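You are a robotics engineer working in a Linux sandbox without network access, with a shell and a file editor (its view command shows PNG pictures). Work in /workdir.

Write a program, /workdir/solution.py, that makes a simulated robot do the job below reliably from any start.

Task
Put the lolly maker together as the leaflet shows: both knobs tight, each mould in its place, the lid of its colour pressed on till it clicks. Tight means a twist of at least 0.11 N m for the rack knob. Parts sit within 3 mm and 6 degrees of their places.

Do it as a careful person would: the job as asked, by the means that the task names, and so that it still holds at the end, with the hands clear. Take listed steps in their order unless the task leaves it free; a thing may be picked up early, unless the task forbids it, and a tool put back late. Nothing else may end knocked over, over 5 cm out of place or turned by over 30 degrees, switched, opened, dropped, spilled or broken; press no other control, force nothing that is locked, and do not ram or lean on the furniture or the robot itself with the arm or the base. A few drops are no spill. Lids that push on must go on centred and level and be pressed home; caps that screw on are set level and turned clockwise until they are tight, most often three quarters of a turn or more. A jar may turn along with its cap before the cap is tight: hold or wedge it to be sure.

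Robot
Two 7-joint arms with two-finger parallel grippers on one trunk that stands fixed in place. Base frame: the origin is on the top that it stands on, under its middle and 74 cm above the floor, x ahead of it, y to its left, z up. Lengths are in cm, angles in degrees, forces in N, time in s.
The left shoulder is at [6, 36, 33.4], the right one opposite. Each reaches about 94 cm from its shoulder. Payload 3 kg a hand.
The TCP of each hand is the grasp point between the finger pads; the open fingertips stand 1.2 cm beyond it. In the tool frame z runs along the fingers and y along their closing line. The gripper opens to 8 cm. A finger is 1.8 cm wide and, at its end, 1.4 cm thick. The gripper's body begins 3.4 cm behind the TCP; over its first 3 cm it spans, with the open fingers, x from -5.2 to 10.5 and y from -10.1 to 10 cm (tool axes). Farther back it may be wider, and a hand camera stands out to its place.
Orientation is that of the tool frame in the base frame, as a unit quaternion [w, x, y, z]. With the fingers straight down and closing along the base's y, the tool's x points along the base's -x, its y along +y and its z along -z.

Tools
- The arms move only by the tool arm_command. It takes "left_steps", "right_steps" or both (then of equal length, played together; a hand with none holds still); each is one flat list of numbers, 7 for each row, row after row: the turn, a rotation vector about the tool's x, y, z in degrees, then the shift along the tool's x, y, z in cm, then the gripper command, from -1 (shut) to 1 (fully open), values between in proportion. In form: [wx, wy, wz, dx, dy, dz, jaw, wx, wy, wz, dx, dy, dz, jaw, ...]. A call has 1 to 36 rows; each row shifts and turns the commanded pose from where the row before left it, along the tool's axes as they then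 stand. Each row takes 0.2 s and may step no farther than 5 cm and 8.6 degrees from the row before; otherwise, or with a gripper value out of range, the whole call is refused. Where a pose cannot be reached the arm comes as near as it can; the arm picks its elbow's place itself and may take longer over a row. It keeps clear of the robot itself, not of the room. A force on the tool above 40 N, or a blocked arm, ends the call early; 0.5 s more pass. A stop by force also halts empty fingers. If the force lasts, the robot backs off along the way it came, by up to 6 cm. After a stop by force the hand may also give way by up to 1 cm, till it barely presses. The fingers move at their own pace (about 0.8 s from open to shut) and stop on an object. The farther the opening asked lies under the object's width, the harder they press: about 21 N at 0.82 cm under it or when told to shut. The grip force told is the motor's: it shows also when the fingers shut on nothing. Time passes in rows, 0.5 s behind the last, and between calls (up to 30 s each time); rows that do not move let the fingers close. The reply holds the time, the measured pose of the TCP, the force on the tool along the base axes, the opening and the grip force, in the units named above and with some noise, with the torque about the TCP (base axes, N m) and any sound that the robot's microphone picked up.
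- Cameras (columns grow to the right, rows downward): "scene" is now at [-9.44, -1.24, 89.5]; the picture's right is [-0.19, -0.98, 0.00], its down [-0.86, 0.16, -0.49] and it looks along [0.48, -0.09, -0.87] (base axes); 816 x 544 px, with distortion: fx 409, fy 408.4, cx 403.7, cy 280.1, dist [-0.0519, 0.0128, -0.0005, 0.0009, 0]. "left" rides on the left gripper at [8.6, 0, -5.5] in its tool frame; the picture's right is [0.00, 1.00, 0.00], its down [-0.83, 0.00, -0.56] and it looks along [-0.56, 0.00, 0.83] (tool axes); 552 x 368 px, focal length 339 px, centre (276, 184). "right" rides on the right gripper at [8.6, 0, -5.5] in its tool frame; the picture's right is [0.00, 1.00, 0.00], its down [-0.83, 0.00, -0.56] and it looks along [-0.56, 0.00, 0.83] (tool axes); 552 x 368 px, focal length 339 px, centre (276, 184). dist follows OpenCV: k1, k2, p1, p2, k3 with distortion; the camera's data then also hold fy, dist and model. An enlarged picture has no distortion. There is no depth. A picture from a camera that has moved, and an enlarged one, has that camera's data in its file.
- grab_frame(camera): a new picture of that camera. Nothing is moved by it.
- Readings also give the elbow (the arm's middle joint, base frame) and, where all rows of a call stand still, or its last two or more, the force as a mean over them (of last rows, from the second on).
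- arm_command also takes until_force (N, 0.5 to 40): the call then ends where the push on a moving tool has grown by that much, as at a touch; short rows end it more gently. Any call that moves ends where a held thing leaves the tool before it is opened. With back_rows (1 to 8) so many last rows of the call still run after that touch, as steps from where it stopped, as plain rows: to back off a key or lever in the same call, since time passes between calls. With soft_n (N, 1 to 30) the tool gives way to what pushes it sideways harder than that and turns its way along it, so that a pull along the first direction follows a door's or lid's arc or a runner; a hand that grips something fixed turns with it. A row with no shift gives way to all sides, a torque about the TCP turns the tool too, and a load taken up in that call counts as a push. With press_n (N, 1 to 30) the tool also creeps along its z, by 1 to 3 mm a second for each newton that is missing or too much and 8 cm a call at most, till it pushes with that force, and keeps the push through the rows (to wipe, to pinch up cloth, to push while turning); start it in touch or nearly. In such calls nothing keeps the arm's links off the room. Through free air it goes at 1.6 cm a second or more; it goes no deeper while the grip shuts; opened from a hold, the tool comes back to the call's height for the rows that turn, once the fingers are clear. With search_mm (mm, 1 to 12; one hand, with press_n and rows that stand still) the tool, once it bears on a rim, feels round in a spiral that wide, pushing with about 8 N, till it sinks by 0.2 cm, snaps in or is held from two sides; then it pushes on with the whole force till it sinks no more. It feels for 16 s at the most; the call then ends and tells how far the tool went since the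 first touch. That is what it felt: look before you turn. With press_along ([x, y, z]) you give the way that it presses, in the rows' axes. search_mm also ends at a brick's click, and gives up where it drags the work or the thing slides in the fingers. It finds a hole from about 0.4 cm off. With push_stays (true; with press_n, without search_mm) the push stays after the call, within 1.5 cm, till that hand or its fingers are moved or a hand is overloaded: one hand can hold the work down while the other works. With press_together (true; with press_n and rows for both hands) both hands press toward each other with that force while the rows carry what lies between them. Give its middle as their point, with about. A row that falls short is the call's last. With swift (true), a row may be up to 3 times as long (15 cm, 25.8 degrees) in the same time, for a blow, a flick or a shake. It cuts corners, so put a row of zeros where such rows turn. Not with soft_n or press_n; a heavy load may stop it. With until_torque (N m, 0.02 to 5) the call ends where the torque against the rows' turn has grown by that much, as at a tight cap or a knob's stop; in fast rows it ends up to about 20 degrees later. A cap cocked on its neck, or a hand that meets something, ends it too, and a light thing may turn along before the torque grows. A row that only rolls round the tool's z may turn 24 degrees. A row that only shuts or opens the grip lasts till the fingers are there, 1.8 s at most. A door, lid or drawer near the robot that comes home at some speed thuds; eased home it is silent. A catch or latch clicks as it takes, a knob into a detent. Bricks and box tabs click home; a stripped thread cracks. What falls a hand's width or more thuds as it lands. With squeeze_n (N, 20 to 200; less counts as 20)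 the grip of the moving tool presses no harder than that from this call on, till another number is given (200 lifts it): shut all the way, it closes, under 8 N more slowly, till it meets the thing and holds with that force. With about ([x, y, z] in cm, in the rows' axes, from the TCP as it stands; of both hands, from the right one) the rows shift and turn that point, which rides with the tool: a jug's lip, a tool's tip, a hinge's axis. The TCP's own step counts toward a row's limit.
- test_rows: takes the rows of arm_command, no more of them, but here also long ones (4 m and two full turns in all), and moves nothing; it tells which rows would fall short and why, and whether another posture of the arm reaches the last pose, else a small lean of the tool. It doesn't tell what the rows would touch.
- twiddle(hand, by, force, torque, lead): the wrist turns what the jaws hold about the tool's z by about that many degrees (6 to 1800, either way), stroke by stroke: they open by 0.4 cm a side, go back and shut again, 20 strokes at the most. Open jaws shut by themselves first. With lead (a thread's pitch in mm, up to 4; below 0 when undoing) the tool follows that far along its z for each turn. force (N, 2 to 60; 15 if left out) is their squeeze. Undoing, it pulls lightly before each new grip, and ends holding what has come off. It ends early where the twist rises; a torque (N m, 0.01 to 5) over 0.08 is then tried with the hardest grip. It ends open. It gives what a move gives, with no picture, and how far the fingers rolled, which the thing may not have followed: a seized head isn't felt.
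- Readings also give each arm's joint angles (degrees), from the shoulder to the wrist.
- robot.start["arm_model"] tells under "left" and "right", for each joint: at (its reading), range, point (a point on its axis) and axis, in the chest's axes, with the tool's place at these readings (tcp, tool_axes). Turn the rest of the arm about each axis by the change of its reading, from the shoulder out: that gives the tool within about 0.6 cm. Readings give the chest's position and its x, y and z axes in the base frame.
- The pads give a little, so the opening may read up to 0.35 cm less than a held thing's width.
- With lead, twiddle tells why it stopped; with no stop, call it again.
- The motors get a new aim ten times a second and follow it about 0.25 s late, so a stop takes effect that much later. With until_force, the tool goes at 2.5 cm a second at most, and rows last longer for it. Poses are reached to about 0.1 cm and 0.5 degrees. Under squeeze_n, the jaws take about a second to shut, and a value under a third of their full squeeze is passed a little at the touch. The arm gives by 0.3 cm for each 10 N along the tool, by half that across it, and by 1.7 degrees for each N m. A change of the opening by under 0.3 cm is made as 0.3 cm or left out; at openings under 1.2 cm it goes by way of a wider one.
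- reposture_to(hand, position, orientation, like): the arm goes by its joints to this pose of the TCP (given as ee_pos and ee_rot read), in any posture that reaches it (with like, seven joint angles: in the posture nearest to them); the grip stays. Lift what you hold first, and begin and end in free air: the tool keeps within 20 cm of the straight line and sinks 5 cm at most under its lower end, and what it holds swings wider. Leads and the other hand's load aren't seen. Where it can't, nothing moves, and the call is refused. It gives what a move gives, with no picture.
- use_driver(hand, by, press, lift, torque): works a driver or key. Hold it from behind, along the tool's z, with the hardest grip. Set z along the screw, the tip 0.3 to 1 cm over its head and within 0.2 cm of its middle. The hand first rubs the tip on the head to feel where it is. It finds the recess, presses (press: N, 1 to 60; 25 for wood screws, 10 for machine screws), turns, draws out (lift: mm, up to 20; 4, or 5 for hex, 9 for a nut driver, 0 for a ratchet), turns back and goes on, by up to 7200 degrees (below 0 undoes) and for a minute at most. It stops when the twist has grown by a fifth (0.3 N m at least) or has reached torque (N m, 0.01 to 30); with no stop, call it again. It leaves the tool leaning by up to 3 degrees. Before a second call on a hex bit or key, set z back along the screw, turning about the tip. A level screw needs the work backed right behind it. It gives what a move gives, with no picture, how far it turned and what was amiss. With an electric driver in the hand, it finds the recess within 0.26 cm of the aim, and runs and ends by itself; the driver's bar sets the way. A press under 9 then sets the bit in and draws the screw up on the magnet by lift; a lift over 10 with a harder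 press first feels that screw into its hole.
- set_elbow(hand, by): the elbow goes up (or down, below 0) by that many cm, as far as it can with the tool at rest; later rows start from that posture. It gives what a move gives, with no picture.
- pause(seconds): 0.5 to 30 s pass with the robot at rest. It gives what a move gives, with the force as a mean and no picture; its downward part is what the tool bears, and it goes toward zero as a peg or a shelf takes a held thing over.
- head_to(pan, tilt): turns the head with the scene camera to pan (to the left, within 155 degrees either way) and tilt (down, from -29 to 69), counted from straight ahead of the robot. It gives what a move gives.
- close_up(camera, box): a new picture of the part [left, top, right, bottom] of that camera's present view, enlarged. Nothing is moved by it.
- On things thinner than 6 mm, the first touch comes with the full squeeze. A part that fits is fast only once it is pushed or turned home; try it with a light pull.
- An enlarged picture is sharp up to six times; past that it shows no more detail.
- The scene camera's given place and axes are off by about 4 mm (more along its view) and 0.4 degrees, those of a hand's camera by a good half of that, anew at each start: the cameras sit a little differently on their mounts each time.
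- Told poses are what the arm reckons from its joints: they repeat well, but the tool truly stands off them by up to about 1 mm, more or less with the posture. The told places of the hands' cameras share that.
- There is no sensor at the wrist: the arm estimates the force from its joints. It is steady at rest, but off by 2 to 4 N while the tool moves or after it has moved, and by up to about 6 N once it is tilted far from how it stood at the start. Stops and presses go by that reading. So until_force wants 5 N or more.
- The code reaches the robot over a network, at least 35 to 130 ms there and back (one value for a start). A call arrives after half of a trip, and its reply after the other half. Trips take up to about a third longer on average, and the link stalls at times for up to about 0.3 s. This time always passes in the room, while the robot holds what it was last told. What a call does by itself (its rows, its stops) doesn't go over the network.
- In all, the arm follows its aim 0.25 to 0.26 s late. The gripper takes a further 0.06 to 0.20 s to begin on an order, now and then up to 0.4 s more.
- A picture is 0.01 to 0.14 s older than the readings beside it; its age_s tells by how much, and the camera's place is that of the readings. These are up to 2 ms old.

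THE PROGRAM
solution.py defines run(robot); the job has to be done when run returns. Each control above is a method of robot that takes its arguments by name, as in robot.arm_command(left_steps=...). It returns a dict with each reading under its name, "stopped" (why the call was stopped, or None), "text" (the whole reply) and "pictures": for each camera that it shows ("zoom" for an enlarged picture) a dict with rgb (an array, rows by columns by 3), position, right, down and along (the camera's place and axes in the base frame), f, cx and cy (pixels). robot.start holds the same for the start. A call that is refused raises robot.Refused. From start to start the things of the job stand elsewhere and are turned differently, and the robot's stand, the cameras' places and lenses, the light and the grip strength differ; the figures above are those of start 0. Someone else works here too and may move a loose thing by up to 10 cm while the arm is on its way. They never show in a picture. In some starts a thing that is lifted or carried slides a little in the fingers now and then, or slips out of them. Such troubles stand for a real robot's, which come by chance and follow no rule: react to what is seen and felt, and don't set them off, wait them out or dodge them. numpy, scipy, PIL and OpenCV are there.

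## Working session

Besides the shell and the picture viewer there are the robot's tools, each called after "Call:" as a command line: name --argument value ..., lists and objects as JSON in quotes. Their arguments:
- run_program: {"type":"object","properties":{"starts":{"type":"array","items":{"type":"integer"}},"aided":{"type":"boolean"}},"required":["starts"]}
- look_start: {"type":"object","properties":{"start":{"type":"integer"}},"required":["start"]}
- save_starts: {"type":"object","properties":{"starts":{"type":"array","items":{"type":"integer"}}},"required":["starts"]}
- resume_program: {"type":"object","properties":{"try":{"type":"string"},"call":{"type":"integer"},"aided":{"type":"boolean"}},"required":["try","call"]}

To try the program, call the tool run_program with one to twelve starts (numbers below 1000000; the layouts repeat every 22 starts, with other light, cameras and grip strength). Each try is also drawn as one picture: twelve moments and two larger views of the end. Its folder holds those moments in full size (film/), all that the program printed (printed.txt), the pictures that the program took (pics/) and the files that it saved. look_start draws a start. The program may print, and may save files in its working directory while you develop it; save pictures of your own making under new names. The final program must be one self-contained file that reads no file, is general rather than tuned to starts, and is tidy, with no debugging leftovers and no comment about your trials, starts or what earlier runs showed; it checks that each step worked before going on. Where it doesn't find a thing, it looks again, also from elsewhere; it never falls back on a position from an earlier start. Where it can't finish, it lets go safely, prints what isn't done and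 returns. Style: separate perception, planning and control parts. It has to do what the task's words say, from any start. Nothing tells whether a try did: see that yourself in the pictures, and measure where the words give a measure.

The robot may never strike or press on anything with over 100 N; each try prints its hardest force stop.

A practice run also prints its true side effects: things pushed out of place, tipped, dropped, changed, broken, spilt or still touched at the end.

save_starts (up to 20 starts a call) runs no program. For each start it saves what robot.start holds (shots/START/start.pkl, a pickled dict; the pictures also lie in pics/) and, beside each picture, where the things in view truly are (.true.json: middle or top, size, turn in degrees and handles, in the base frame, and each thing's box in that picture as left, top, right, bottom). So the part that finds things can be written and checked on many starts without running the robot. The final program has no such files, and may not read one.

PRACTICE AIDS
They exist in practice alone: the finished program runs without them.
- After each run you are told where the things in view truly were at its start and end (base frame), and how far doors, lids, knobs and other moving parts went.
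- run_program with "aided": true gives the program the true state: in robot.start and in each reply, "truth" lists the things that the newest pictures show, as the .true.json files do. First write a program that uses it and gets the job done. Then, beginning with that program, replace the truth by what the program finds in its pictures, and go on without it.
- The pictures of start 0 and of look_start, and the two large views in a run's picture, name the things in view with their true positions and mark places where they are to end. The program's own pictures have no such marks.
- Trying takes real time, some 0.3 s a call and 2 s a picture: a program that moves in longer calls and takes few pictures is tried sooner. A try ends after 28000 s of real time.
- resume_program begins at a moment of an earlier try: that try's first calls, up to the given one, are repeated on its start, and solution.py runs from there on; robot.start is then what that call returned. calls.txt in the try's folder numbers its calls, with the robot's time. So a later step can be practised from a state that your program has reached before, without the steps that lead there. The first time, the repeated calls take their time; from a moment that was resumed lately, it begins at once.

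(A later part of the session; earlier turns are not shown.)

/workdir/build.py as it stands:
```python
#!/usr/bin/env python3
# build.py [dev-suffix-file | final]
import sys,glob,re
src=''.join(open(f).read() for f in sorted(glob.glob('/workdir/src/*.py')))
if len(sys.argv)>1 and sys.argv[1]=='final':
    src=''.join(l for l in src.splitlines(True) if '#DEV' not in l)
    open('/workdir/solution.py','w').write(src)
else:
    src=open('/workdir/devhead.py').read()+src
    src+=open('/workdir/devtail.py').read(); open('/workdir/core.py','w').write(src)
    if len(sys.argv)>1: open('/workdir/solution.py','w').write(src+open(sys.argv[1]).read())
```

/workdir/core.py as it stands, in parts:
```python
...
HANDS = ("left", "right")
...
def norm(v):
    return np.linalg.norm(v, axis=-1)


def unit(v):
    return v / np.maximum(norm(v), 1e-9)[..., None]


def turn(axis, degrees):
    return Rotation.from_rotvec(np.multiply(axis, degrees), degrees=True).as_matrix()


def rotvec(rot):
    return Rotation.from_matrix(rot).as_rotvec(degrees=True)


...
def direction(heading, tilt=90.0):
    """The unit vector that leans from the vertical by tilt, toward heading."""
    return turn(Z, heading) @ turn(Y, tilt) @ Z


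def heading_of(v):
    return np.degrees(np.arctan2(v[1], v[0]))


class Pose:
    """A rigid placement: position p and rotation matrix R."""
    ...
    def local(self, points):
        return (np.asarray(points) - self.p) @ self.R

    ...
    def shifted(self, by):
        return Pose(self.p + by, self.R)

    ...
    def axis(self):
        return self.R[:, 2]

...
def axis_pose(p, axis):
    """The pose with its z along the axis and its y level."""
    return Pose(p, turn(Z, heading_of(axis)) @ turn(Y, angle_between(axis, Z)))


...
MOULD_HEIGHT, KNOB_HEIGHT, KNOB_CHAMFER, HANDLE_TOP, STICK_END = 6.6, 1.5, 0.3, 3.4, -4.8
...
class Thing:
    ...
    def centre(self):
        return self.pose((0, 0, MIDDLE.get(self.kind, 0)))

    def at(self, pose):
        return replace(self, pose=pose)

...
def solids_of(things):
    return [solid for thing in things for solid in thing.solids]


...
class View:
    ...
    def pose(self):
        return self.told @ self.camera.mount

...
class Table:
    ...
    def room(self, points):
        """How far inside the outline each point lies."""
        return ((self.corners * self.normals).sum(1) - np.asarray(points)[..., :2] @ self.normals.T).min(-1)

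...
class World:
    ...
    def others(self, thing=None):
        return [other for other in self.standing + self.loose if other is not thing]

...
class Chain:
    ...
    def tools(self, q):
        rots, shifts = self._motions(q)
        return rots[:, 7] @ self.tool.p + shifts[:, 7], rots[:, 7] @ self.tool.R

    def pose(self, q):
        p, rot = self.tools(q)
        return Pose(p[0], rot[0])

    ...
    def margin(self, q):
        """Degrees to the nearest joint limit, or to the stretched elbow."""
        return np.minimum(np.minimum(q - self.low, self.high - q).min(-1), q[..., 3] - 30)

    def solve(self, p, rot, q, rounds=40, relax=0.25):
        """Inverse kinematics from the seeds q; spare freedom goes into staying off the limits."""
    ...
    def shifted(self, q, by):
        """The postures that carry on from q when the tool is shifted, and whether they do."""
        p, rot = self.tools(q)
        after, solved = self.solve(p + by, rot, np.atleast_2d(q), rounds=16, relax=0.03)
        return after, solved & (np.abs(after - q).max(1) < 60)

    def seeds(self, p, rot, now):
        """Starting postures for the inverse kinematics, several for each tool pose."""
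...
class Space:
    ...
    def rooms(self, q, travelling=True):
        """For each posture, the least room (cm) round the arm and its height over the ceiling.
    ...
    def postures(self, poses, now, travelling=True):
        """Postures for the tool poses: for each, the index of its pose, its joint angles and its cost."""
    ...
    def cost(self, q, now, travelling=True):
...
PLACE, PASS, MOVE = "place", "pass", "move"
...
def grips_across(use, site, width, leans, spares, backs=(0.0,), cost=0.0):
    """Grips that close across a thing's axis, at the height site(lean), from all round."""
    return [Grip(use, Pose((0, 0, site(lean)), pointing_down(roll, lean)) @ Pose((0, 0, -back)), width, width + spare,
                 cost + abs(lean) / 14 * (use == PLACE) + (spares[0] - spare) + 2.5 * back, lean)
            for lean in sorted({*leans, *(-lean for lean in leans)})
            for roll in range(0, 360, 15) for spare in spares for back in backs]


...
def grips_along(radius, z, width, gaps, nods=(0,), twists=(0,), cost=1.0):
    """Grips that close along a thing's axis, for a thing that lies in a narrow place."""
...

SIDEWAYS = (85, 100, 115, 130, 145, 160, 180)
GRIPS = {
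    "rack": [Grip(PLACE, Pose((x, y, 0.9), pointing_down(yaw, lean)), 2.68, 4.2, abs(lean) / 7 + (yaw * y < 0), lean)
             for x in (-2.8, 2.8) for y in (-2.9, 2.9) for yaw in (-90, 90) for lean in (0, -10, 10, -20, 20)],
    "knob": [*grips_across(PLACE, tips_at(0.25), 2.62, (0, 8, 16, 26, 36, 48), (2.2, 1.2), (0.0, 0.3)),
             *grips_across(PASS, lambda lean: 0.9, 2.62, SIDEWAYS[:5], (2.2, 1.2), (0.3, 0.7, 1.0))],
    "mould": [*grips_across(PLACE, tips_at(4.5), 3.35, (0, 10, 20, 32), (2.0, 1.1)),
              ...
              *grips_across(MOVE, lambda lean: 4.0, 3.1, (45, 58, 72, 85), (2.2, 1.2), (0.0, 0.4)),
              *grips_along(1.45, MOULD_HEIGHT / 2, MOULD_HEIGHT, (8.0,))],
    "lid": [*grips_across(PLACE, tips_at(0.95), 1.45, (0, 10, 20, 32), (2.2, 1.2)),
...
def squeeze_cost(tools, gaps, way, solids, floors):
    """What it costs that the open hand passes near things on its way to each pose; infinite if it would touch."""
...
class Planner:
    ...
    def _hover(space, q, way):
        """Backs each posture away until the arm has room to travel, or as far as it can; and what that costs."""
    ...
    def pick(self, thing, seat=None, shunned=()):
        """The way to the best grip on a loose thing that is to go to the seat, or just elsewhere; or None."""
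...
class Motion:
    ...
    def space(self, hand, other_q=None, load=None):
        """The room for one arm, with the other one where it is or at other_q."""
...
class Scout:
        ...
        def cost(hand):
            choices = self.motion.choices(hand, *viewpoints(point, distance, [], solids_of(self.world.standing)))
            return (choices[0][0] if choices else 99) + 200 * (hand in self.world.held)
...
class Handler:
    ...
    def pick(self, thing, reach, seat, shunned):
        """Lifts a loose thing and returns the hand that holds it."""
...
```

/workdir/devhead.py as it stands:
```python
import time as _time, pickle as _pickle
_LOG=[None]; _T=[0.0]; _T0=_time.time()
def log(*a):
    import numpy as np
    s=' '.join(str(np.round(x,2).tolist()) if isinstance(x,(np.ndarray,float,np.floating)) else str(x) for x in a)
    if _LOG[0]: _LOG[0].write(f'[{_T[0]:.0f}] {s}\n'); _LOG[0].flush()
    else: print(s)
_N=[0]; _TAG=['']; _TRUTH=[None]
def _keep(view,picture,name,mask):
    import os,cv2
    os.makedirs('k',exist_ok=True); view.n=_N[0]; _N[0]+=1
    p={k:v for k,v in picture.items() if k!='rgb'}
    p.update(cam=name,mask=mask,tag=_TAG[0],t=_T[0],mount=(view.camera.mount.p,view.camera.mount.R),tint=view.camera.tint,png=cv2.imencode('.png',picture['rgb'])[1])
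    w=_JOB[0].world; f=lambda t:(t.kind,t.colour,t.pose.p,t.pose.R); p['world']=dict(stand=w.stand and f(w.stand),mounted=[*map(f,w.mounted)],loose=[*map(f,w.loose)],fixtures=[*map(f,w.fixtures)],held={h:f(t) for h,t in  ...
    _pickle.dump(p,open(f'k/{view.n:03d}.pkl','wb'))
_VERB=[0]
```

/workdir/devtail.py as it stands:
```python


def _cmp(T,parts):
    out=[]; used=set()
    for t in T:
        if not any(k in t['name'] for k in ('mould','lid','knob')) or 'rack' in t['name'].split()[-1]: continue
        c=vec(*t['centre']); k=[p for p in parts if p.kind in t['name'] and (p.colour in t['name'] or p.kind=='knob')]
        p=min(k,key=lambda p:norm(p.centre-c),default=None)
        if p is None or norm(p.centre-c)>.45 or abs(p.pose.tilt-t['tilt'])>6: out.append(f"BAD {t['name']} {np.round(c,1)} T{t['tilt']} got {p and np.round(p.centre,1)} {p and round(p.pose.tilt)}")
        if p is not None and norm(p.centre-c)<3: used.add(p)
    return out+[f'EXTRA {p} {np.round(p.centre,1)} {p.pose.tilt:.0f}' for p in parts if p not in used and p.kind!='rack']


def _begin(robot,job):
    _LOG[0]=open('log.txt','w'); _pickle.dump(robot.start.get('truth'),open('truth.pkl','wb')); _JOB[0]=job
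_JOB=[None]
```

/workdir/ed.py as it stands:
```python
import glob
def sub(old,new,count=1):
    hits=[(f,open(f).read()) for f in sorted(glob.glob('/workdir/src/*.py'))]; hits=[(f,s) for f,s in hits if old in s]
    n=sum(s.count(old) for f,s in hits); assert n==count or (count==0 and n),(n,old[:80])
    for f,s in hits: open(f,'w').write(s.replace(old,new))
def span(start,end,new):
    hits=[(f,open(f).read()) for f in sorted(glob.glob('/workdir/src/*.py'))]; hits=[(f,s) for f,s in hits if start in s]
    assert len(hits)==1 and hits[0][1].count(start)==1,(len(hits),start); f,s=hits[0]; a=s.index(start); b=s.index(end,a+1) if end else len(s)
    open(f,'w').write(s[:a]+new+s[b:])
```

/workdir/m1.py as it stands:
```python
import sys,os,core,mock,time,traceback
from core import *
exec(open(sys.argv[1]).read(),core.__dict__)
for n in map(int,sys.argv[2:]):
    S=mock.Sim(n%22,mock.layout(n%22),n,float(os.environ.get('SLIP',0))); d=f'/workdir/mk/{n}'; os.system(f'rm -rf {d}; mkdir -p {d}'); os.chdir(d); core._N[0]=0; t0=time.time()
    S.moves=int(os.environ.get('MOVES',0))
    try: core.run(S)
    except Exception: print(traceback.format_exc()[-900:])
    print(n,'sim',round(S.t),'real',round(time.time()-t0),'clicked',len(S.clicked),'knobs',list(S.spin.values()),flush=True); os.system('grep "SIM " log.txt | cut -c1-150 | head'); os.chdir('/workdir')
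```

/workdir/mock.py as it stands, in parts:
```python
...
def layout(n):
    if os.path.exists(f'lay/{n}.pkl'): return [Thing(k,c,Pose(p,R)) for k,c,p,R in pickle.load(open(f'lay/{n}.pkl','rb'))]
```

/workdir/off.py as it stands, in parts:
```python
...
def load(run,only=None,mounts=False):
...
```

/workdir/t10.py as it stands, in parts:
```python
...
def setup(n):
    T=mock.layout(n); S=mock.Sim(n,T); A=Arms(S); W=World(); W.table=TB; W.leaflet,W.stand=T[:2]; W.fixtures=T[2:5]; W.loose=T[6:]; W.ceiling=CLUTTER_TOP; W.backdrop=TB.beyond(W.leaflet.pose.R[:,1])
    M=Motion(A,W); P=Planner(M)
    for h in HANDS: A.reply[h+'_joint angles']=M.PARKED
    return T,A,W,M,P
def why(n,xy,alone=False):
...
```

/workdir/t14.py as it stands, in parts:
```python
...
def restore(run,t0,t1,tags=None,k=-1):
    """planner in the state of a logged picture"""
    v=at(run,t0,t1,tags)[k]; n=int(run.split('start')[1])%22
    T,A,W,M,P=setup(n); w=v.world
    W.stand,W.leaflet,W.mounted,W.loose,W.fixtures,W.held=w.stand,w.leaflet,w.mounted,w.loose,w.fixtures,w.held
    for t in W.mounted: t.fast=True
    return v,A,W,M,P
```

Call:
run_program --starts '[121]'

```text
start 121: the program ran to its end; ended at 21 s after 56 calls; force stops 0; side effects: none; picture: runs/033_start121/film.png
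truly, at the start (base frame, cm): lolly stand middle [43.8, 8.2, 3.0], turned 23.0 degrees; mould rack middle [22.3, -17.3, 2.2], turned 45.0 degrees; red lolly mould middle [29.0, -27.9, 4.1], turned -64.0 degrees; yellow lolly mould middle [24.5, -0.8, 3.3], turned 132.0 degrees; green lolly mould middle [18.5, -38.7, 1.5], turned 146.0 degrees; green lolly mould middle [44.3, -15.1, 3.3], turned -140.0 degrees; red lolly mould middle [28.4, -35.8, 4.1], turned -61.0 degrees; yellow lolly mould middle [55.1, -6.4, 3.3], turned -157.0 degrees; rack knob middle [81.3, 10.7, 0.8], turned -131.0 degrees; rack knob middle [69.0, -0.7, 0.8], turned 23.0 degrees; red lolly lid middle [71.4, 22.6, 5.5], turned 45.0 degrees; yellow lolly lid middle [70.3, 13.6, 3.1], turned 114.0 degrees; green lolly lid middle [71.4, 33.2, 5.5], turned 45.0 degrees; green lolly lid middle [78.8, 21.8, 3.1], turned 126.0 degrees; red lolly lid middle [66.1, 27.9, 5.5], turned 45.0 degrees; yellow lolly lid middle [76.7, 27.9, 5.5], turned 45.0 degrees
truly, at the end (base frame, cm): lolly stand middle [43.8, 8.2, 3.0], turned 23.0 degrees; mould rack middle [22.3, -17.3, 2.2], turned 45.0 degrees; red lolly mould middle [29.0, -27.9, 4.1], turned -64.0 degrees; yellow lolly mould middle [24.5, -0.8, 3.3], turned 132.0 degrees; green lolly mould middle [44.3, -15.1, 3.3], turned -140.0 degrees; red lolly mould middle [28.4, -35.8, 4.1], turned -61.0 degrees; yellow lolly mould middle [55.1, -6.4, 3.3], turned -157.0 degrees; rack knob middle [81.3, 10.7, 0.8], turned -131.0 degrees; rack knob middle [69.0, -0.7, 0.8], turned 23.0 degrees; red lolly lid middle [71.4, 22.6, 5.5], turned 45.0 degrees; yellow lolly lid middle [70.3, 13.6, 3.1], turned 114.0 degrees; green lolly lid middle [71.4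, 33.2, 5.5], turned 45.0 degrees; green lolly lid middle [78.8, 21.8, 3.1], turned 126.0 degrees; red lolly lid middle [66.1, 27.9, 5.5], turned 45.0 degrees; yellow lolly lid middle [76.7, 27.9, 5.5], turned 45.0 degrees
```

```bash
cd /workdir && ./build.py d0.py; sed 's/(1 is at the shoulder)//; s/the arm would meet the robot.s body/BODY/; s/no clear posture reaches the last pose from here/NOCLEAR/; s/another posture of the arm reaches the last pose/OTHER/; s/degrees about the base axes//; s/it does with the tool turned by//' runs/033_start121/log.txt | cut -c1-170
```

```text
[6] parked 20.1 5 44 
[6] parked 20.1 5 30 : row 1, 2 (row 1: BODY; short by 5.0 cm and 3.0 degrees; NOCLEAR;  [-1.0, 15.0, 0.0] )
[6] parked 20.1 5 50 
[6] parked 20.1 25 44 
[6] parked 20.1 -15 44 
[6] parked 20.8 5 44 
[6] parked 20.8 5 30 : row 1, 2 (row 1: BODY; short by 3.6 cm and 2.0 degrees; NOCLEAR;  [-10.0, 10.0, 5.0] )
[6] parked 20.8 5 50 
[6] parked 20.8 25 44 
[6] parked 20.8 -15 44 
[6] parked 21.5 5 44 
[6] parked 21.5 5 30 : row 1, 2 (row 1: BODY; short by 1.8 cm and 1.0 degrees; NOCLEAR;  [-10.0, 10.0, 5.0] )
[6] parked 21.5 5 50 
[6] parked 21.5 25 44 
[6] parked 21.5 -15 44 
[6] parked 22.5 5 44 
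[6] parked 22.5 5 30 
[6] parked 22.5 5 50 
[6] parked 22.5 25 44 
[6] parked 22.5 -15 44 
[14] hover 20.1 5 44 
[14] hover 20.1 5 30 : row 1, 2 (row 1: BODY; short by 2.7 cm and 16.0 degrees; NOCLEAR;  [-1.0, 15.0, 0.0] )
[14] hover 20.1 5 50 
[14] hover 20.1 25 44 
[14] hover 20.1 -15 44 
[14] hover 20.8 5 44 
[14] hover 20.8 5 30 : row 1, 2 (row 1: BODY; short by 2.2 cm and 13.0 degrees; NOCLEAR;  [-10.0, 10.0, 5.0] )
[14] hover 20.8 5 50 
[14] hover 20.8 25 44 
[14] hover 20.8 -15 44 
[14] hover 21.5 5 44 
[14] hover 21.5 5 30 : row 1, 2 (row 1: BODY; short by 1.3 cm and 8.0 degrees; NOCLEAR;  [-10.0, 10.0, 5.0] )
[14] hover 21.5 5 50 
[14] hover 21.5 25 44 
[14] hover 21.5 -15 44 
[14] hover 22.5 5 44 
[14] hover 22.5 5 30 
[14] hover 22.5 5 50 
[14] hover 22.5 25 44 
[14] hover 22.5 -15 44 
[20] left 20.1 5 44 
[20] left 20.1 25 44 
[20] left 20.1 45 44  row 2, 3 (row 2: the arm would meet the other arm; short by 3.4 cm and 2.0 degrees; NOCLEAR;  [-11.0, 11.0, 0.0] )
[20] left 20.1 65 40  row 2, 3 (row 2: the arm would meet the other arm; short by 7.5 cm and 5.0 degrees; NOCLEAR)
[20] left 21.5 5 44 
[20] left 21.5 25 44 
[20] left 21.5 45 44 
[20] left 21.5 65 40  row 2, 3 (row 2: the arm would meet the other arm; short by 6.2 cm and 4.0 degrees; NOCLEAR;  [-12.0, 24.0, -14.0] )
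```

```bash
cd /workdir && for d in runs/0[23]*_start*; do n=${d##*start}; l=$((n%22)); [ -f $d/log.txt ] && grep -h "stock.*mould.*tilt [6-9][0-9]" $d/log.txt | head -1 | sed "s/^/L$l $(basename $d) /"; done | sort -k1,1V | awk '!s[$1]++' | cut -c1-140; cat t14.py; cat t8.py | head -30
```

```text
L0 022_start0 [162]   stock red mould [29.2, -42.72, 1.65] tilt 87.62 head -46.27
L4 024_start48 [203]   stock green mould [19.43, -42.16, 1.49] tilt 85.02 head -23.84
L7 024_start51 [192]   stock yellow mould [44.49, -30.03, 1.5] tilt 86.42 head -32.72
L8 027_start96 [1022]   stock yellow mould [30.24, -16.03, 2.34] tilt 85.43 head 169.01
L11 024_start55 [185]   stock green mould [18.47, -38.73, 1.42] tilt 86.36 head -121.68
L12 026_start78 [514]   stock yellow mould [59.26, -8.72, 1.54] tilt 85.01 head -21.71
L13 021_start13 [168]   stock green mould [44.67, -24.12, 1.48] tilt 86.63 head -26.83
L14 024_start58 [203]   stock red mould [38.62, -32.62, 1.56] tilt 85.83 head -30.98
L17 029_start105 [182]   stock yellow mould [45.8, -22.91, 1.65] tilt 85.34 head -19.45
L18 029_start106 [180]   stock green mould [30.53, -39.03, 1.44] tilt 85.84 head -43.46
from t10 import *
def restore(run,t0,t1,tags=None,k=-1):
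    """planner in the state of a logged picture"""
    v=at(run,t0,t1,tags)[k]; n=int(run.split('start')[1])%22
    T,A,W,M,P=setup(n); w=v.world
    W.stand,W.leaflet,W.mounted,W.loose,W.fixtures,W.held=w.stand,w.leaflet,w.mounted,w.loose,w.fixtures,w.held
    for t in W.mounted: t.fast=True
    return v,A,W,M,P
from off import *
import core,json,mock
core.log=lambda *a:None
ims=[]
for n in range(22):
    S=pickle.load(open(f'shots/{n}/start.pkl','rb'))
    class R: start=S
    A=Arms(R); E=Eyes(A); V=[]
    for c in ('scene','left','right'):
        v=View(S['pictures'][c],E.cameras[c]); v.mask_robot(8 if c!='scene' else None,*E._robot_balls(c)); V.append(v)
    T={}
    for f in sorted(glob.glob(f'shots/{n}/pics/*.true.json')):
        J=json.load(open(f)); J=J if isinstance(J,list) else J['things']
        for t in J: T[(t['name'],*np.round(t['centre']))]=t
    T=list(T.values()); table=Table(V[0]); table.__dict__.update(Table(load('runs/021_start0',[0])[1][0]).__dict__)
    g=lambda k:[t for t in T if t['name']==k][0]
    st=Thing('stand','white',flat_pose(*g('lolly stand')['centre'][:2],0,g('lolly stand')['yaw'])); rk=Thing('rack','blue',flat_pose(*g('mould rack')['centre'][:2],1.8,g('mould rack')['yaw']))
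    for v in V: fit(st,[v],(.03,)*6,learn=v.camera)
    L=find_large('leaflet',V,table).thing
    H=find_large('holders',V,table,[L]).thing; big=[L,st,H,Thing('tray','wood',H.pose)]; big+=[find_large('tray',V,table,[L,*big[2:]]).thing,rk]
    parts=[]
    for t in T:
        w=t['name'].split(); k=w[-1]
        if k not in('mould','lid','knob'): continue
        col='blue' if k=='knob' else w[0]; im=[evidence(v,col,[L,rk]) for v in V]; best=[]
        for h in range(0,360,5 if t['tilt']>1 else 360):
            ax=direction(h,t['tilt']); p=Thing(k,col,axis_pose(vec(*t['centre'])-ax*MIDDLE[k],ax)); P=p.pose(mock.points_of(p))
            pen=min(distance_to(solids_of(big),P).min(),P[:,2].min(),0) if t['tilt']>12 else 0
            best.append((explained(p,V,im)[0]+25*pen,p))
        parts.append(max(best,key=lambda e:e[0])[1])
```

```bash
cd /workdir && (python m1.py d0.py 19 > /tmp/m19.txt 2>&1 &) ; for d in runs/0[23]*_start*; do n=${d##*start}; l=$((n%22)); [ -f $d/log.txt ] && grep -h "stock.*mould \[1[0-9]\..*tilt [6-9][0-9]" $d/log.txt | head -1 | sed "s/^/L$l $(basename $d) /"; done | cut -c1-140; python - <<'EOF'
from t14 import *
v,A,W,M,P=restore('runs/030_start121',1000,1030,['confirm'],0)
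t=min(W.loose,key=lambda t:norm(t.centre[:2]-(18.5,-38.7))); print(t,t.centre,heading_of(t.pose.axis))
for f in W.fixtures: print(f,f.pose.p,f.pose.yaw)
print(W.table.room(t.centre))
for l in (0,1.2,2.4):
    M.leeway=l; r=P.pick(t); print(l,r and (r.hand,r.grip.use,r.grip.lean,r.grip.width,round(r.cost,1),r.way.round(1),r.q.round(),r.tool.R.round(2).T))
EOF
```

```text
L4 024_start48 [203]   stock green mould [19.43, -42.16, 1.49] tilt 85.02 head -23.84
L7 024_start51 [192]   stock green mould [17.76, -42.83, 1.46] tilt 86.23 head -3.07
L11 024_start55 [185]   stock green mould [18.47, -38.73, 1.42] tilt 86.36 head -121.68
L14 024_start58 [203]   stock green mould [19.49, -38.8, 1.46] tilt 85.87 head -133.5
L11 027_start99 [190]   stock green mould [18.35, -38.65, 1.45] tilt 86.25 head -121.63
L11 028_start99 [192]   stock green mould [18.34, -38.68, 1.4] tilt 86.13 head -121.61
L14 029_start102 [188]   stock green mould [19.4, -38.79, 1.46] tilt 85.94 head -133.9
L11 029_start121 [191]   stock green mould [18.56, -38.8, 1.51] tilt 85.55 head -121.58
L11 030_start121 [195]   stock green mould [18.54, -38.78, 1.49] tilt 85.72 head -121.51Traceback (most recent call last):
  File "<stdin>", line 2, in <module>
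  File "/workdir/t14.py", line 4, in restore
    v=at(run,t0,t1,tags)[k]; n=int(run.split('start')[1])%22
      ~~~~~~~~~~~~~~~~~~^^^
IndexError: list index out of range
```

```bash
cd /workdir && python - <<'EOF'
from t14 import *
for n,xy,hd in ((4,(19.3,-42.2),-23.8),(7,(17.9,-42.8),-3),(11,(18.5,-38.7),-121.6),(14,(19.5,-38.8),-133.7)):
    L=pickle.load(open(f'lay/{n}.pkl','rb')); T=mock.layout(n); k=min(range(len(T)),key=lambda k:norm(T[k].centre[:2]-xy)+9*(T[k].kind!='mould'))
    ax=direction(hd,86); p=axis_pose(T[k].centre-ax*3.3,ax); L[k]=(L[k][0],L[k][1],p.p,p.R); pickle.dump(L,open(f'lay/{n}.pkl','wb'))
    why(n,xy); why(n,xy,True)
EOF
ls runs/030_start121/k | wc -l; grep -n "confirm" runs/030_start121/log.txt | cut -c1-120 | tail -4; grep -n "pick green" runs/029_start102/log.txt | cut -c1-200
```

```text
4 green mould [ 19.3 -42.2   1.5] tilt 86 head -24 494 free 68 [(-115, 2.8), (-100, 2.8), (-85, 2.8), (-85, 3.1), (-72, 3.1), (-58, 3.1), (-58, 3.35), (-45, 3.1), (-45, 3.35), (0.0, 6.6), (58, 3.1), (58, 3.35), (72, 3.1), (85, 2.8), (85, 3.1), (100, 2.8), (115, 2.8), (130, 2.8)]
   left ik 136 best 0.0 [  36.   83.   51.   80.  -66.    9. -194.] room -5.8 margin 14.6 hover [inf]
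   right ik 84 best -45 [ 33.  25. -45. 164.  32.  46. -24.] room 5.6 margin 10.2 hover [1.13]
   pick ('right', 'place', -45, 3.35, np.float64(12.9), array([0., 0., 1.]), array([ 28., -27., -60., 168., -22.,  71.,  19.]))
4 green mould [ 19.3 -42.2   1.5] tilt 86 head -24 494 free 68 [(-115, 2.8), (-100, 2.8), (-85, 2.8), (-85, 3.1), (-72, 3.1), (-58, 3.1), (-58, 3.35), (-45, 3.1), (-45, 3.35), (0.0, 6.6), (58, 3.1), (58, 3.35), (72, 3.1), (85, 2.8), (85, 3.1), (100, 2.8), (115, 2.8), (130, 2.8)]
   left ik 136 best 0.0 [  36.   83.   51.   80.  -66.    9. -194.] room -5.8 margin 14.6 hover [inf]
   right ik 84 best -45 [ 33.  25. -45. 164.  32.  46. -24.] room 5.6 margin 10.2 hover [1.13]
   pick ('right', 'place', -45, 3.35, np.float64(12.9), array([0., 0., 1.]), array([ 28., -27., -60., 168., -22.,  71.,  19.]))
7 green mould [ 17.9 -42.8   1.5] tilt 86 head -3 494 free 63 [(-115, 2.8), (-100, 2.8), (-85, 2.8), (-85, 3.1), (-72, 3.1), (-58, 3.1), (-58, 3.35), (-45, 3.1), (-45, 3.35), (0.0, 6.6), (58, 3.1), (58, 3.35), (72, 3.1), (85, 2.8), (85, 3.1), (100, 2.8), (115, 2.8), (130, 2.8)]
   left ik 119 best 0.0 [  72.   78.   26.   41.  -32.   65. -181.] room -11.4 margin 10.9 hover [inf]
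   right ik 119 best -45 [ 47.  26. -48. 167.  27.  41. -30.] room 1.9 margin 6.8 hover [2.2]
   pick ('right', 'place', -45, 3.35, np.float64(18.9), array([0., 0., 1.]), array([ 111.,   34., -115.,  171.,   21.,   70.,  -32.]))
7 green mould [ 17.9 -42.8   1.5] tilt 86 head -3 494 free 68 [(-115, 2.8), (-100, 2.8), (-85, 2.8), (-85, 3.1), (-72, 3.1), (-58, 3.1), (-58, 3.35), (-45, 3.1), (-45, 3.35), (0.0, 6.6), (58, 3.1), (58, 3.35), (72, 3.1), (85, 2.8), (85, 3.1), (100, 2.8), (115, 2.8), (130, 2.8)]
   left ik 143 best 0.0 [  58.   69.   35.   68.  -50.   40. -169.] room -8.8 margin 29.5 hover [inf]
   right ik 122 best -45 [-46.  16.  22. 167. -29.  42.   9.] room 4.6 margin 6.9 hover [8.95]
   pick ('right', 'place', -45, 3.35, np.float64(15.3), array([0., 0., 1.]), array([ 111.,   34., -115.,  171.,   21.,   70.,  -32.]))
11 green mould [ 18.5 -38.7   1.5] tilt 86 head -122 494 free 58 [(-100, 2.8), (-85, 2.8), (-85, 3.1), (-72, 3.1), (-58, 3.1), (-58, 3.35), (-45, 3.1), (-45, 3.35), (0.0, 6.6), (58, 3.1), (58, 3.35), (72, 3.1), (85, 2.8), (85, 3.1), (100, 2.8)]
   left ik 180 best 100 [  40.   74.   52.   79.  -58.   44. -199.] room -5.0 margin 9.9 hover [inf]
   right ik 70 best 0.0 [  23.   29.  -52.  169. -113.  -21.  -64.] room 0.8 margin 5.2 hover [7.57]
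   pick None
11 green mould [ 18.5 -38.7   1.5] tilt 86 head -122 494 free 66 [(-115, 2.8), (-100, 2.8), (-85, 2.8), (-85, 3.1), (-72, 3.1), (-58, 3.1), (-58, 3.35), (-45, 3.1), (-45, 3.35), (0.0, 6.6), (58, 3.1), (58, 3.35), (72, 3.1), (85, 2.8), (85, 3.1), (100, 2.8), (115, 2.8), (130, 2.8)]
   left ik 216 best 130 [58. 59. 26. 89. 60. 15. 69.] room -2.9 margin 40.5 hover [inf]
   right ik 85 best 0.0 [  23.   29.  -52.  169. -113.  -21.  -64.] room 0.8 margin 5.2 hover [7.57]
   pick None
14 green mould [ 19.5 -38.8   1.5] tilt 86 head -134 494 free 58 [(-85, 2.8), (-85, 3.1), (-72, 3.1), (-58, 3.1), (-58, 3.35), (-45, 3.1), (-45, 3.35), (0.0, 6.6), (58, 3.1), (58, 3.35), (72, 3.1), (85, 2.8), (85, 3.1), (100, 2.8), (115, 2.8)]
   left ik 180 best 115 [72. 57.  6. 83. 40. 32. 87.] room -3.6 margin 31.6 hover [inf]
   right ik 80 best 0.0 [ 83.  51. -70. 171.  80.  71. -29.] room 2.3 margin 2.6 hover [inf]
   pick ('right', 'pass', 100, 2.8, np.float64(26.4), array([0.3, 0.5, 0.8]), array([ -26.,   14.,   54.,  159.,  149.,  -30., -168.]))
14 green mould [ 19.5 -38.8   1.5] tilt 86 head -134 494 free 66 [(-115, 2.8), (-100, 2.8), (-85, 2.8), (-85, 3.1), (-72, 3.1), (-58, 3.1), (-58, 3.35), (-45, 3.1), (-45, 3.35), (0.0, 6.6), (58, 3.1), (58, 3.35), (72, 3.1), (85, 2.8), (85, 3.1), (100, 2.8), (115, 2.8), (130, 2.8)]
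   left ik 224 best 130 [54. 61. 26. 85. 44. 26. 72.] room -0.4 margin 38.0 hover [inf]
   right ik 104 best 130 [-22.  18.  27. 168. -51.  47.  13.] room 3.1 margin 5.9 hover [inf]
   pick ('right', 'pass', 130, 2.8, np.float64(20.3), array([0.3, 0.5, 0.8]), array([-16., -13.,  47., 164.,  -4.,  67., -17.]))
101
196:[964]   confirm red mould [29.04, -27.91, 4.1] shift 0.04 sup 0.96 1.0 share 0.88
224:[1034]   confirm green mould [18.54, -38.78, 1.49] shift 0.1 sup 0.84 1.0 share 0.88
273:[1116]   confirm green mould [18.57, -38.73, 1.52] shift 0.09 sup 0.83 1.0 share 0.87
319:[1195]   confirm green mould [18.58, -38.7, 1.53] shift 0.08 sup 0.81 1.0 share 0.87
200:[909] pick green mould [41.9, -29.82, 1.51] tilt 85.31 right move 0.0 6.6 8.0 cost 18.64 [-16.28, -10.28, 29.36, 164.9, 4.13, 21.05, -44.85]
228:[961] pick green mould [51.38, -10.02, 1.41] tilt 84.88 right pass 85 2.8 5.0 cost 7.47 [-31.76, 25.83, 60.55, 133.73, -37.24, 38.94, -123.24]
258:[1037] pick green mould [19.4, -38.79, 1.46] tilt 85.94 right pass 130 2.8 5.0 cost 20.35 [-15.92, -13.36, 47.1, 164.4, -4.0, 66.96, -16.51]
394:[1338] pick green lid [71.41, 33.24, 5.45] tilt 0.0 left place 0 1.45 3.65 cost 4.05 [-5.52, 32.36, 8.72, 103.1, -6.58, 45.03, -106.43]
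413:[1378] pick green lid [63.22, 49.99, 2.3] tilt 114.64 left pass -115 0.5 2.9 cost 7.07 [-22.7, 23.75, 6.91, 117.41, -3.85, 39.17, -104.71]
```

```bash
cd /workdir && python - <<'EOF'
from ed import *
sub('''SIDEWAYS = (85,''','''def grips_askew(grips, angles):
    """The same grips, turned round the upright of a thing that lies on its side, for where nothing else has room."""
    askew = []
    for grip, angle in itertools.product(grips, angles):
        skew = Pose(R=turn(unit(grip.tool.axis * (1, 1, 0)) @ grip.tool.R, angle))
        askew.append(replace(grip, tool=grip.tool @ skew, skew=skew, gap=grip.gap + abs(angle) / 15, cost=grip.cost + abs(angle) / 10))
    return askew


SIDEWAYS = (85,''')
sub('''              *grips_along(1.45, MOULD_HEIGHT / 2, MOULD_HEIGHT, (8.0,))],''','''              *grips_askew(grips_across(MOVE, lambda lean: 2.8, 3.3, (50, 65, 115, 130, 137), (1.6,), (0.2,)), (-35, -18, 18, 35)),
              *grips_along(1.45, MOULD_HEIGHT / 2, MOULD_HEIGHT, (8.0,))],''')
EOF
./build.py; cat /tmp/m19.txt; python - <<'EOF'
from t10 import *
import time
for n,xy in ((4,(19.3,-42.2)),(7,(17.9,-42.8)),(11,(18.5,-38.7)),(14,(19.5,-38.8))):
  for alone in (0,1):
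    T,A,W,M,P=setup(n); t=min(W.loose,key=lambda t:norm(t.centre[:2]-xy)); W.loose=[t] if alone else [x for x in W.loose if x.kind!='rack']
    t0=time.time(); r=P.pick(t,Pose((0,2.9,.8))); print(n,alone,r and (r.hand,r.grip.use,r.grip.lean,r.grip.width,rotvec(r.grip.skew.R).round(),round(r.cost,1),r.way.round(1),r.q.round(),r.tool.p.round(1),r.tool.axis.round(2)),round(time.time()-t0))
EOF
```

```text
4 0 ('right', 'place', -45, 3.35, array([0., 0., 0.]), np.float64(12.4), array([0., 0., 1.]), array([ 28., -27., -60., 168., -22.,  71.,  19.]), array([ 21.4, -43.1,   1.7]), array([-0.6 ,  0.26, -0.75])) 1
4 1 ('right', 'place', -45, 3.35, array([0., 0., 0.]), np.float64(12.4), array([0., 0., 1.]), array([ 28., -27., -60., 168., -22.,  71.,  19.]), array([ 21.4, -43.1,   1.7]), array([-0.6 ,  0.26, -0.75])) 1
7 0 ('right', 'place', -45, 3.35, array([0., 0., 0.]), np.float64(18.3), array([0., 0., 1.]), array([ 111.,   34., -115.,  171.,   21.,   70.,  -32.]), array([ 20.4, -42.9,   1.9]), array([-0.66,  0.03, -0.75])) 1
7 1 ('right', 'place', -45, 3.35, array([0., 0., 0.]), np.float64(14.7), array([0., 0., 1.]), array([ 111.,   34., -115.,  171.,   21.,   70.,  -32.]), array([ 20.4, -42.9,   1.9]), array([-0.66,  0.03, -0.75])) 1
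11 0 None 2
11 1 None 2
14 0 ('right', 'pass', 100, 2.8, array([0., 0., 0.]), np.float64(26.4), array([0.3, 0.5, 0.8]), array([ -26.,   14.,   54.,  159.,  149.,  -30., -168.]), array([ 20.7, -37.6,   1.8]), array([-0.17, -0.17, -0.97])) 2
14 1 ('right', 'pass', 130, 2.8, array([0., 0., 0.]), np.float64(20.3), array([0.3, 0.5, 0.8]), array([-16., -13.,  47., 164.,  -4.,  67., -17.]), array([ 20.8, -37.4,   1.7]), array([-0.48, -0.5 , -0.72])) 2
```

```bash
cd /workdir && cat > t22.py <<'EOF'
from t10 import *
n,xy=int(sys.argv[1]),eval(sys.argv[2])
T,A,W,M,P=setup(n); t=min(W.loose,key=lambda t:norm(t.centre[:2]-xy)); W.loose=[t]
print('tray',W.fixtures[2].pose.p,W.fixtures[2].pose.yaw,W.fixtures[2].pose.local(t.pose([(0,0,0),(0,0,6.6)])).round(1),'table room',W.table.room(t.centre))
F=axis_pose(t.pose.p,t.pose.axis); G=[g for g in GRIPS[t.kind] if (F.R@g.tool.axis)[2]<-.62 and abs((F.R@g.tool.R)[2,1])<.3]; tools=[F@g.tool for g in G]; th=W.others()+[t]
c=squeeze_cost(tools,[g.gap for g in G],Z,solids_of(x for x in th if x.kind!='tray')+W.backdrop,solids_of(x for x in th if x.kind=='tray'))
for k,g in enumerate(G):
    if not np.isfinite(c[k]) and g.width!=3.3: continue
    out=[]
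    for h in HANDS:
        sp=M.space(h,M.PARKED); p,r=tools[k].p[None],tools[k].R[None]; sd=sp.chain.seeds(p,r,M.PARKED)[0]; m=len(sd)
        q,s=sp.chain.solve(np.repeat(p,m,0),np.repeat(r,m,0),sd); q=q[s]
        if len(q):
            room,mar=sp.rooms(q,False)[0],sp.chain.margin(q); j=np.argmax(np.minimum(room*2,mar)); 
            if room[j]>0 and mar[j]>2: out.append((h,float(room[j].round(1)),float(mar[j].round(1)),float(P._hover(sp,q[j:j+1],Z)[1][0].round(1))))
    if out: print(g.use,g.lean,g.width,'skew',round(norm(rotvec(g.skew.R))),'sq',round(c[k],1),'z',tools[k].axis.round(2),'yz',tools[k].R[2,1].round(2),out)
EOF
python t22.py 11 "(18.5,-38.7)"; cat /tmp/m19.txt
```

```text
tray [ 26.68 -22.14   0.  ] 44.831523724701476 [[-14.3  -5.2   1.3]
 [-20.7  -6.7   1.7]] table room 11.427231081022477
pass 130 2.8 skew 0 sq 0.0 z [-0.36 -0.59 -0.72] yz 0.0 [('right', 0.6, 3.2, inf)]
pass 130 2.8 skew 0 sq 1.3 z [-0.36 -0.59 -0.72] yz 0.0 [('right', 0.6, 3.2, inf)]
move -137 3.3 skew 18 sq inf z [-0.58 -0.51 -0.63] yz 0.02 [('right', 1.6, 6.7, inf)]
move -137 3.3 skew 35 sq inf z [-0.7  -0.33 -0.64] yz 0.04 [('right', 3.0, 11.1, 1.4)]
move -137 3.3 skew 18 sq inf z [-0.43 -0.61 -0.67] yz 0.27 [('right', 2.0, 4.1, inf)]
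move -137 3.3 skew 35 sq inf z [-0.54 -0.43 -0.72] yz 0.25 [('right', 2.7, 3.7, inf)]
move -130 3.3 skew 18 sq inf z [-0.52 -0.46 -0.72] yz 0.02 [('right', 1.6, 3.7, inf)]
move -130 3.3 skew 35 sq inf z [-0.62 -0.3  -0.73] yz 0.04 [('right', 2.9, 4.0, inf)]
move -130 3.3 skew 18 sq inf z [-0.68 -0.36 -0.64] yz -0.22 [('right', 1.6, 7.9, inf)]
move -115 3.3 skew 35 sq inf z [-0.61 -0.1  -0.79] yz -0.17 [('right', 1.1, 2.8, inf)]
move 115 3.3 skew 18 sq inf z [-0.55 -0.2  -0.81] yz 0.22 [('right', 1.4, 3.2, inf)]
move 115 3.3 skew 35 sq inf z [-0.61 -0.1  -0.79] yz 0.17 [('right', 2.5, 4.0, inf)]
move 130 3.3 skew 18 sq inf z [-0.68 -0.36 -0.64] yz 0.22 [('right', 1.6, 6.9, 10.4)]
move 130 3.3 skew 18 sq inf z [-0.52 -0.46 -0.72] yz -0.02 [('right', 1.6, 3.4, inf)]
move 130 3.3 skew 35 sq inf z [-0.62 -0.3  -0.73] yz -0.04 [('right', 2.0, 4.5, inf)]
move 137 3.3 skew 18 sq inf z [-0.58 -0.51 -0.63] yz -0.02 [('right', 1.6, 7.5, inf)]
move 137 3.3 skew 35 sq inf z [-0.7  -0.33 -0.64] yz -0.04 [('right', 3.0, 7.8, 9.3)]
move 137 3.3 skew 18 sq inf z [-0.43 -0.61 -0.67] yz -0.27 [('right', 0.6, 3.9, inf)]
move 137 3.3 skew 35 sq inf z [-0.54 -0.43 -0.72] yz -0.25 [('right', 0.4, 3.5, inf)]
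move 0.0 6.6 skew 0 sq 0.6 z [-0.26  0.08 -0.96] yz 0.07 [('right', 0.8, 5.2, 7.6)]
move 0.0 6.6 skew 0 sq 0.6 z [-0.04 -0.06 -1.  ] yz 0.07 [('right', 0.1, 3.0, inf)]
```

```bash
cd /workdir && cat > t23.py <<'EOF'
from t10 import *
n,xy=int(sys.argv[1]),eval(sys.argv[2])
T,A,W,M,P=setup(n); t=min(W.loose,key=lambda t:norm(t.centre[:2]-xy)); W.loose=[t]
F=axis_pose(t.pose.p,t.pose.axis); G=[]
for site in (1.7,2.4,3.1,3.8):
  for back in (0.2,0.6,0.9):
    for g in grips_askew(grips_across(MOVE,lambda l:site,3.0,(40,50,65,115,130,137),(0.8,1.4),(back,)),(-50,-35,-20,20,35,50)):
        if (F.R@g.tool.axis)[2]<-.62 and abs((F.R@g.tool.R)[2,1])<.3: g.tag=(site,back); G.append(g)
tools=[F@g.tool for g in G]; th=W.others()+[t]
c=np.concatenate([squeeze_cost(tools[k:k+200],[g.gap for g in G[k:k+200]],Z,solids_of(x for x in th if x.kind!='tray')+W.backdrop,solids_of(x for x in th if x.kind=='tray')) for k in range(0,len(G),200)])
ok=np.flatnonzero(np.isfinite(c)); print(len(G),len(ok)); res=[]
for h in HANDS:
    sp=M.space(h,M.PARKED); i,q,cost=sp.postures([tools[k] for k in ok],M.PARKED,False)
    if not len(q): continue
    hv,hc=P._hover(sp,q,Z); room=sp.rooms(q,False)[0]
    for j in range(len(q)): k=ok[i[j]]; g=G[k]; res.append((round(cost[j]+min(hc[j],50)+c[k],1),h,g.tag,g.lean,round(norm(rotvec(g.skew.R))),round(g.gap,1),round(c[k],1),round(room[j],1),round(hc[j],1),tools[k].axis.round(2).tolist(),q[j].round().tolist()))
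for r in sorted(res,key=lambda r:r[0])[:18]: print(*r)
EOF
python t23.py 11 "(18.5,-38.7)"; cat /tmp/m19.txt
```

```text
4704 463
10.7 right (3.8, 0.9) 137 50 7.7 5.1 2.9 2.4 [-0.75, -0.15, -0.65] [57.0, 27.0, -42.0, 167.0, 23.0, 47.0, -21.0]
16.8 right (3.8, 0.9) 137 50 7.7 5.1 2.9 8.8 [-0.75, -0.15, -0.65] [-31.0, 19.0, 23.0, 166.0, -27.0, 49.0, 15.0]
17.0 right (3.8, 0.9) 137 50 7.7 5.1 2.9 8.8 [-0.75, -0.15, -0.65] [-14.0, 18.0, 9.0, 167.0, -20.0, 46.0, 9.0]
17.0 right (3.8, 0.9) 137 50 7.7 5.1 2.9 8.8 [-0.75, -0.15, -0.65] [-7.0, 17.0, 4.0, 167.0, -16.0, 46.0, 7.0]
17.0 right (3.8, 0.9) 137 50 7.7 5.1 2.9 8.9 [-0.75, -0.15, -0.65] [2.0, 17.0, -3.0, 167.0, -12.0, 45.0, 4.0]
17.7 right (3.8, 0.9) 137 35 6.7 5.5 2.6 9.1 [-0.7, -0.33, -0.64] [-25.0, 20.0, 23.0, 167.0, -36.0, 50.0, 15.0]
17.9 right (3.8, 0.9) 137 35 6.7 5.5 2.6 9.2 [-0.7, -0.33, -0.64] [-4.0, 18.0, 7.0, 167.0, -27.0, 47.0, 8.0]
17.9 right (3.8, 0.9) 137 35 6.7 5.5 2.6 9.2 [-0.7, -0.33, -0.64] [-12.0, 18.0, 13.0, 167.0, -30.0, 48.0, 11.0]
54.6 right (1.7, 0.9) 130 20 5.7 0.6 2.7 inf [-0.53, -0.44, -0.72] [-17.0, 16.0, 23.0, 170.0, -43.0, 44.0, 13.0]
54.8 right (1.7, 0.6) 130 20 5.7 0.7 2.6 inf [-0.53, -0.44, -0.72] [-18.0, 17.0, 23.0, 170.0, -44.0, 44.0, 14.0]
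54.8 right (1.7, 0.9) 130 20 5.7 0.6 2.7 inf [-0.53, -0.44, -0.72] [-11.0, 15.0, 18.0, 170.0, -40.0, 43.0, 12.0]
54.9 right (1.7, 0.6) 130 20 5.7 0.7 2.6 inf [-0.53, -0.44, -0.72] [-11.0, 16.0, 18.0, 170.0, -41.0, 42.0, 12.0]
54.9 right (1.7, 0.9) 130 20 5.7 0.6 2.7 inf [-0.53, -0.44, -0.72] [-4.0, 15.0, 12.0, 170.0, -38.0, 42.0, 10.0]
55.0 right (1.7, 0.6) 130 20 5.7 0.7 2.6 inf [-0.53, -0.44, -0.72] [-5.0, 15.0, 12.0, 170.0, -39.0, 41.0, 11.0]
55.3 right (2.4, 0.9) 130 20 5.7 0.8 2.2 inf [-0.53, -0.44, -0.72] [-23.0, 17.0, 27.0, 170.0, -46.0, 45.0, 15.0]
55.5 right (2.4, 0.6) 130 20 5.7 0.9 2.1 inf [-0.53, -0.44, -0.72] [-23.0, 17.0, 26.0, 170.0, -47.0, 45.0, 15.0]
55.5 right (2.4, 0.9) 130 20 5.7 0.8 2.2 inf [-0.53, -0.44, -0.72] [-14.0, 15.0, 19.0, 171.0, -43.0, 43.0, 12.0]
55.5 right (3.8, 0.9) 137 20 5.7 1.1 1.4 inf [-0.6, -0.49, -0.63] [-21.0, 20.0, 25.0, 167.0, -45.0, 52.0, 15.0]
```

```bash
cd /workdir && python - <<'EOF'
from ed import *
sub('''              *grips_askew(grips_across(MOVE, lambda lean: 2.8, 3.3, (50, 65, 115, 130, 137), (1.6,), (0.2,)), (-35, -18, 18, 35)),
''','''              *grips_askew(grips_across(MOVE, lambda lean: 1.8, 3.1, (115, 130, 137), (1.2,), (0.6,)), (-32, -20, 20, 32)),
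              *grips_askew(grips_across(MOVE, lambda lean: 4.4, 3.5, (45, 60), (1.2,), (0.6,)), (-32, -20, 20, 32)),
''')
EOF
./build.py; cat /tmp/m19.txt; python - <<'EOF'
from t10 import *
import time
for n,xy in ((11,(18.5,-38.7)),(14,(19.5,-38.8))):
  for alone in (0,1):
    T,A,W,M,P=setup(n); t=min(W.loose,key=lambda t:norm(t.centre[:2]-xy)); W.loose=[t] if alone else [x for x in W.loose if x.kind!='rack']
    for d in ((0,0,0),(.15,0,0),(-.15,0,0),(0,.15,0),(0,-.15,0)):
      t2=t.at(t.pose.shifted(d)); W.loose[W.loose.index(t)]=t2
      t0=time.time(); r=P.pick(t2,Pose((0,2.9,.8))); W.loose[W.loose.index(t2)]=t; print(n,alone,r and (r.hand,r.grip.use,r.grip.lean,r.grip.width,round(norm(rotvec(r.grip.skew.R))),float(round(r.cost,1)),r.way.round(1).tolist(),r.q.round().tolist(),r.tool.p.round(1).tolist(),r.tool.axis.round(2).tolist()),round(time.time()-t0))
EOF
```

```text
11 0 None 2
11 0 None 2
11 0 None 2
11 0 None 2
11 0 ('right', 'move', 0.0, 6.6, 0, 28.9, [0.0, 0.0, 1.0], [40.0, 21.0, -66.0, 166.0, -140.0, -27.0, -34.0], [18.9, -39.0, 2.9], [-0.26, 0.08, -0.96]) 0
11 1 ('right', 'move', 130, 3.1, 20, 32.5, [0.3, 0.5, 0.8], [-12.0, -14.0, 43.0, 165.0, -0.0, 68.0, -12.0], [19.5, -37.1, 1.8], [-0.53, -0.44, -0.72]) 2
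11 1 ('right', 'move', 130, 3.1, 20, 32.3, [0.3, 0.5, 0.8], [-11.0, -14.0, 41.0, 165.0, -1.0, 68.0, -12.0], [19.7, -37.1, 1.8], [-0.53, -0.44, -0.72]) 2
11 1 ('right', 'move', 130, 3.1, 20, 32.6, [0.3, 0.5, 0.8], [-13.0, -15.0, 44.0, 166.0, 1.0, 68.0, -13.0], [19.4, -37.1, 1.8], [-0.53, -0.44, -0.72]) 2
11 1 ('right', 'move', 130, 3.1, 20, 32.4, [0.3, 0.5, 0.8], [-12.0, -14.0, 43.0, 165.0, -0.0, 68.0, -12.0], [19.5, -36.9, 1.8], [-0.53, -0.44, -0.72]) 2
11 1 ('right', 'move', 0.0, 6.6, 0, 28.9, [0.0, 0.0, 1.0], [40.0, 21.0, -66.0, 166.0, -140.0, -27.0, -34.0], [18.9, -39.0, 2.9], [-0.26, 0.08, -0.96]) 0
14 0 ('right', 'pass', 100, 2.8, 0, 26.4, [0.3, 0.5, 0.8], [-26.0, 14.0, 54.0, 159.0, 149.0, -30.0, -168.0], [20.7, -37.6, 1.8], [-0.17, -0.17, -0.97]) 2
14 0 ('right', 'move', 130, 3.1, 20, 37.4, [0.0, 0.0, 1.0], [-29.0, 1.0, 36.0, 171.0, -19.0, 51.0, -1.0], [21.0, -37.4, 1.8], [-0.61, -0.32, -0.72]) 0
14 0 ('right', 'move', 130, 3.1, 20, 39.3, [0.3, -0.5, 0.8], [-32.0, -14.0, 27.0, 167.0, -19.0, 63.0, -18.0], [20.7, -37.4, 1.8], [-0.61, -0.32, -0.72]) 2
14 0 ('right', 'pass', 100, 2.8, 0, 26.1, [0.3, 0.5, 0.8], [-26.0, 15.0, 54.0, 159.0, 147.0, -30.0, -166.0], [20.6, -37.5, 1.5], [-0.17, -0.17, -0.97]) 2
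14 0 ('right', 'pass', 100, 2.8, 0, 26.6, [0.3, 0.5, 0.8], [-26.0, 14.0, 54.0, 159.0, 149.0, -30.0, -168.0], [20.7, -37.7, 1.8], [-0.17, -0.17, -0.97]) 2
14 1 ('right', 'move', 130, 3.1, 32, 36.2, [0.0, 0.0, 1.0], [-33.0, 1.0, 35.0, 171.0, -13.0, 51.0, 2.0], [20.8, -37.4, 1.8], [-0.66, -0.2, -0.73]) 1
14 1 ('right', 'move', 130, 3.1, 32, 28.9, [0.0, 0.0, 1.0], [56.0, -31.0, -62.0, 170.0, -32.0, 78.0, 18.0], [21.0, -37.4, 1.8], [-0.66, -0.2, -0.73]) 1
14 1 ('right', 'move', 130, 3.1, 32, 36.4, [0.0, 0.0, 1.0], [-33.0, 1.0, 36.0, 171.0, -13.0, 51.0, 2.0], [20.7, -37.4, 1.8], [-0.66, -0.2, -0.73]) 1
14 1 ('right', 'move', 130, 3.1, 32, 29.1, [0.0, 0.0, 1.0], [56.0, -31.0, -61.0, 170.0, -32.0, 78.0, 18.0], [20.8, -37.3, 1.8], [-0.66, -0.2, -0.73]) 1
14 1 ('right', 'move', 130, 3.1, 32, 36.2, [0.0, 0.0, 1.0], [-33.0, 1.0, 35.0, 171.0, -14.0, 51.0, 2.0], [20.8, -37.6, 1.8], [-0.66, -0.2, -0.73]) 1
```

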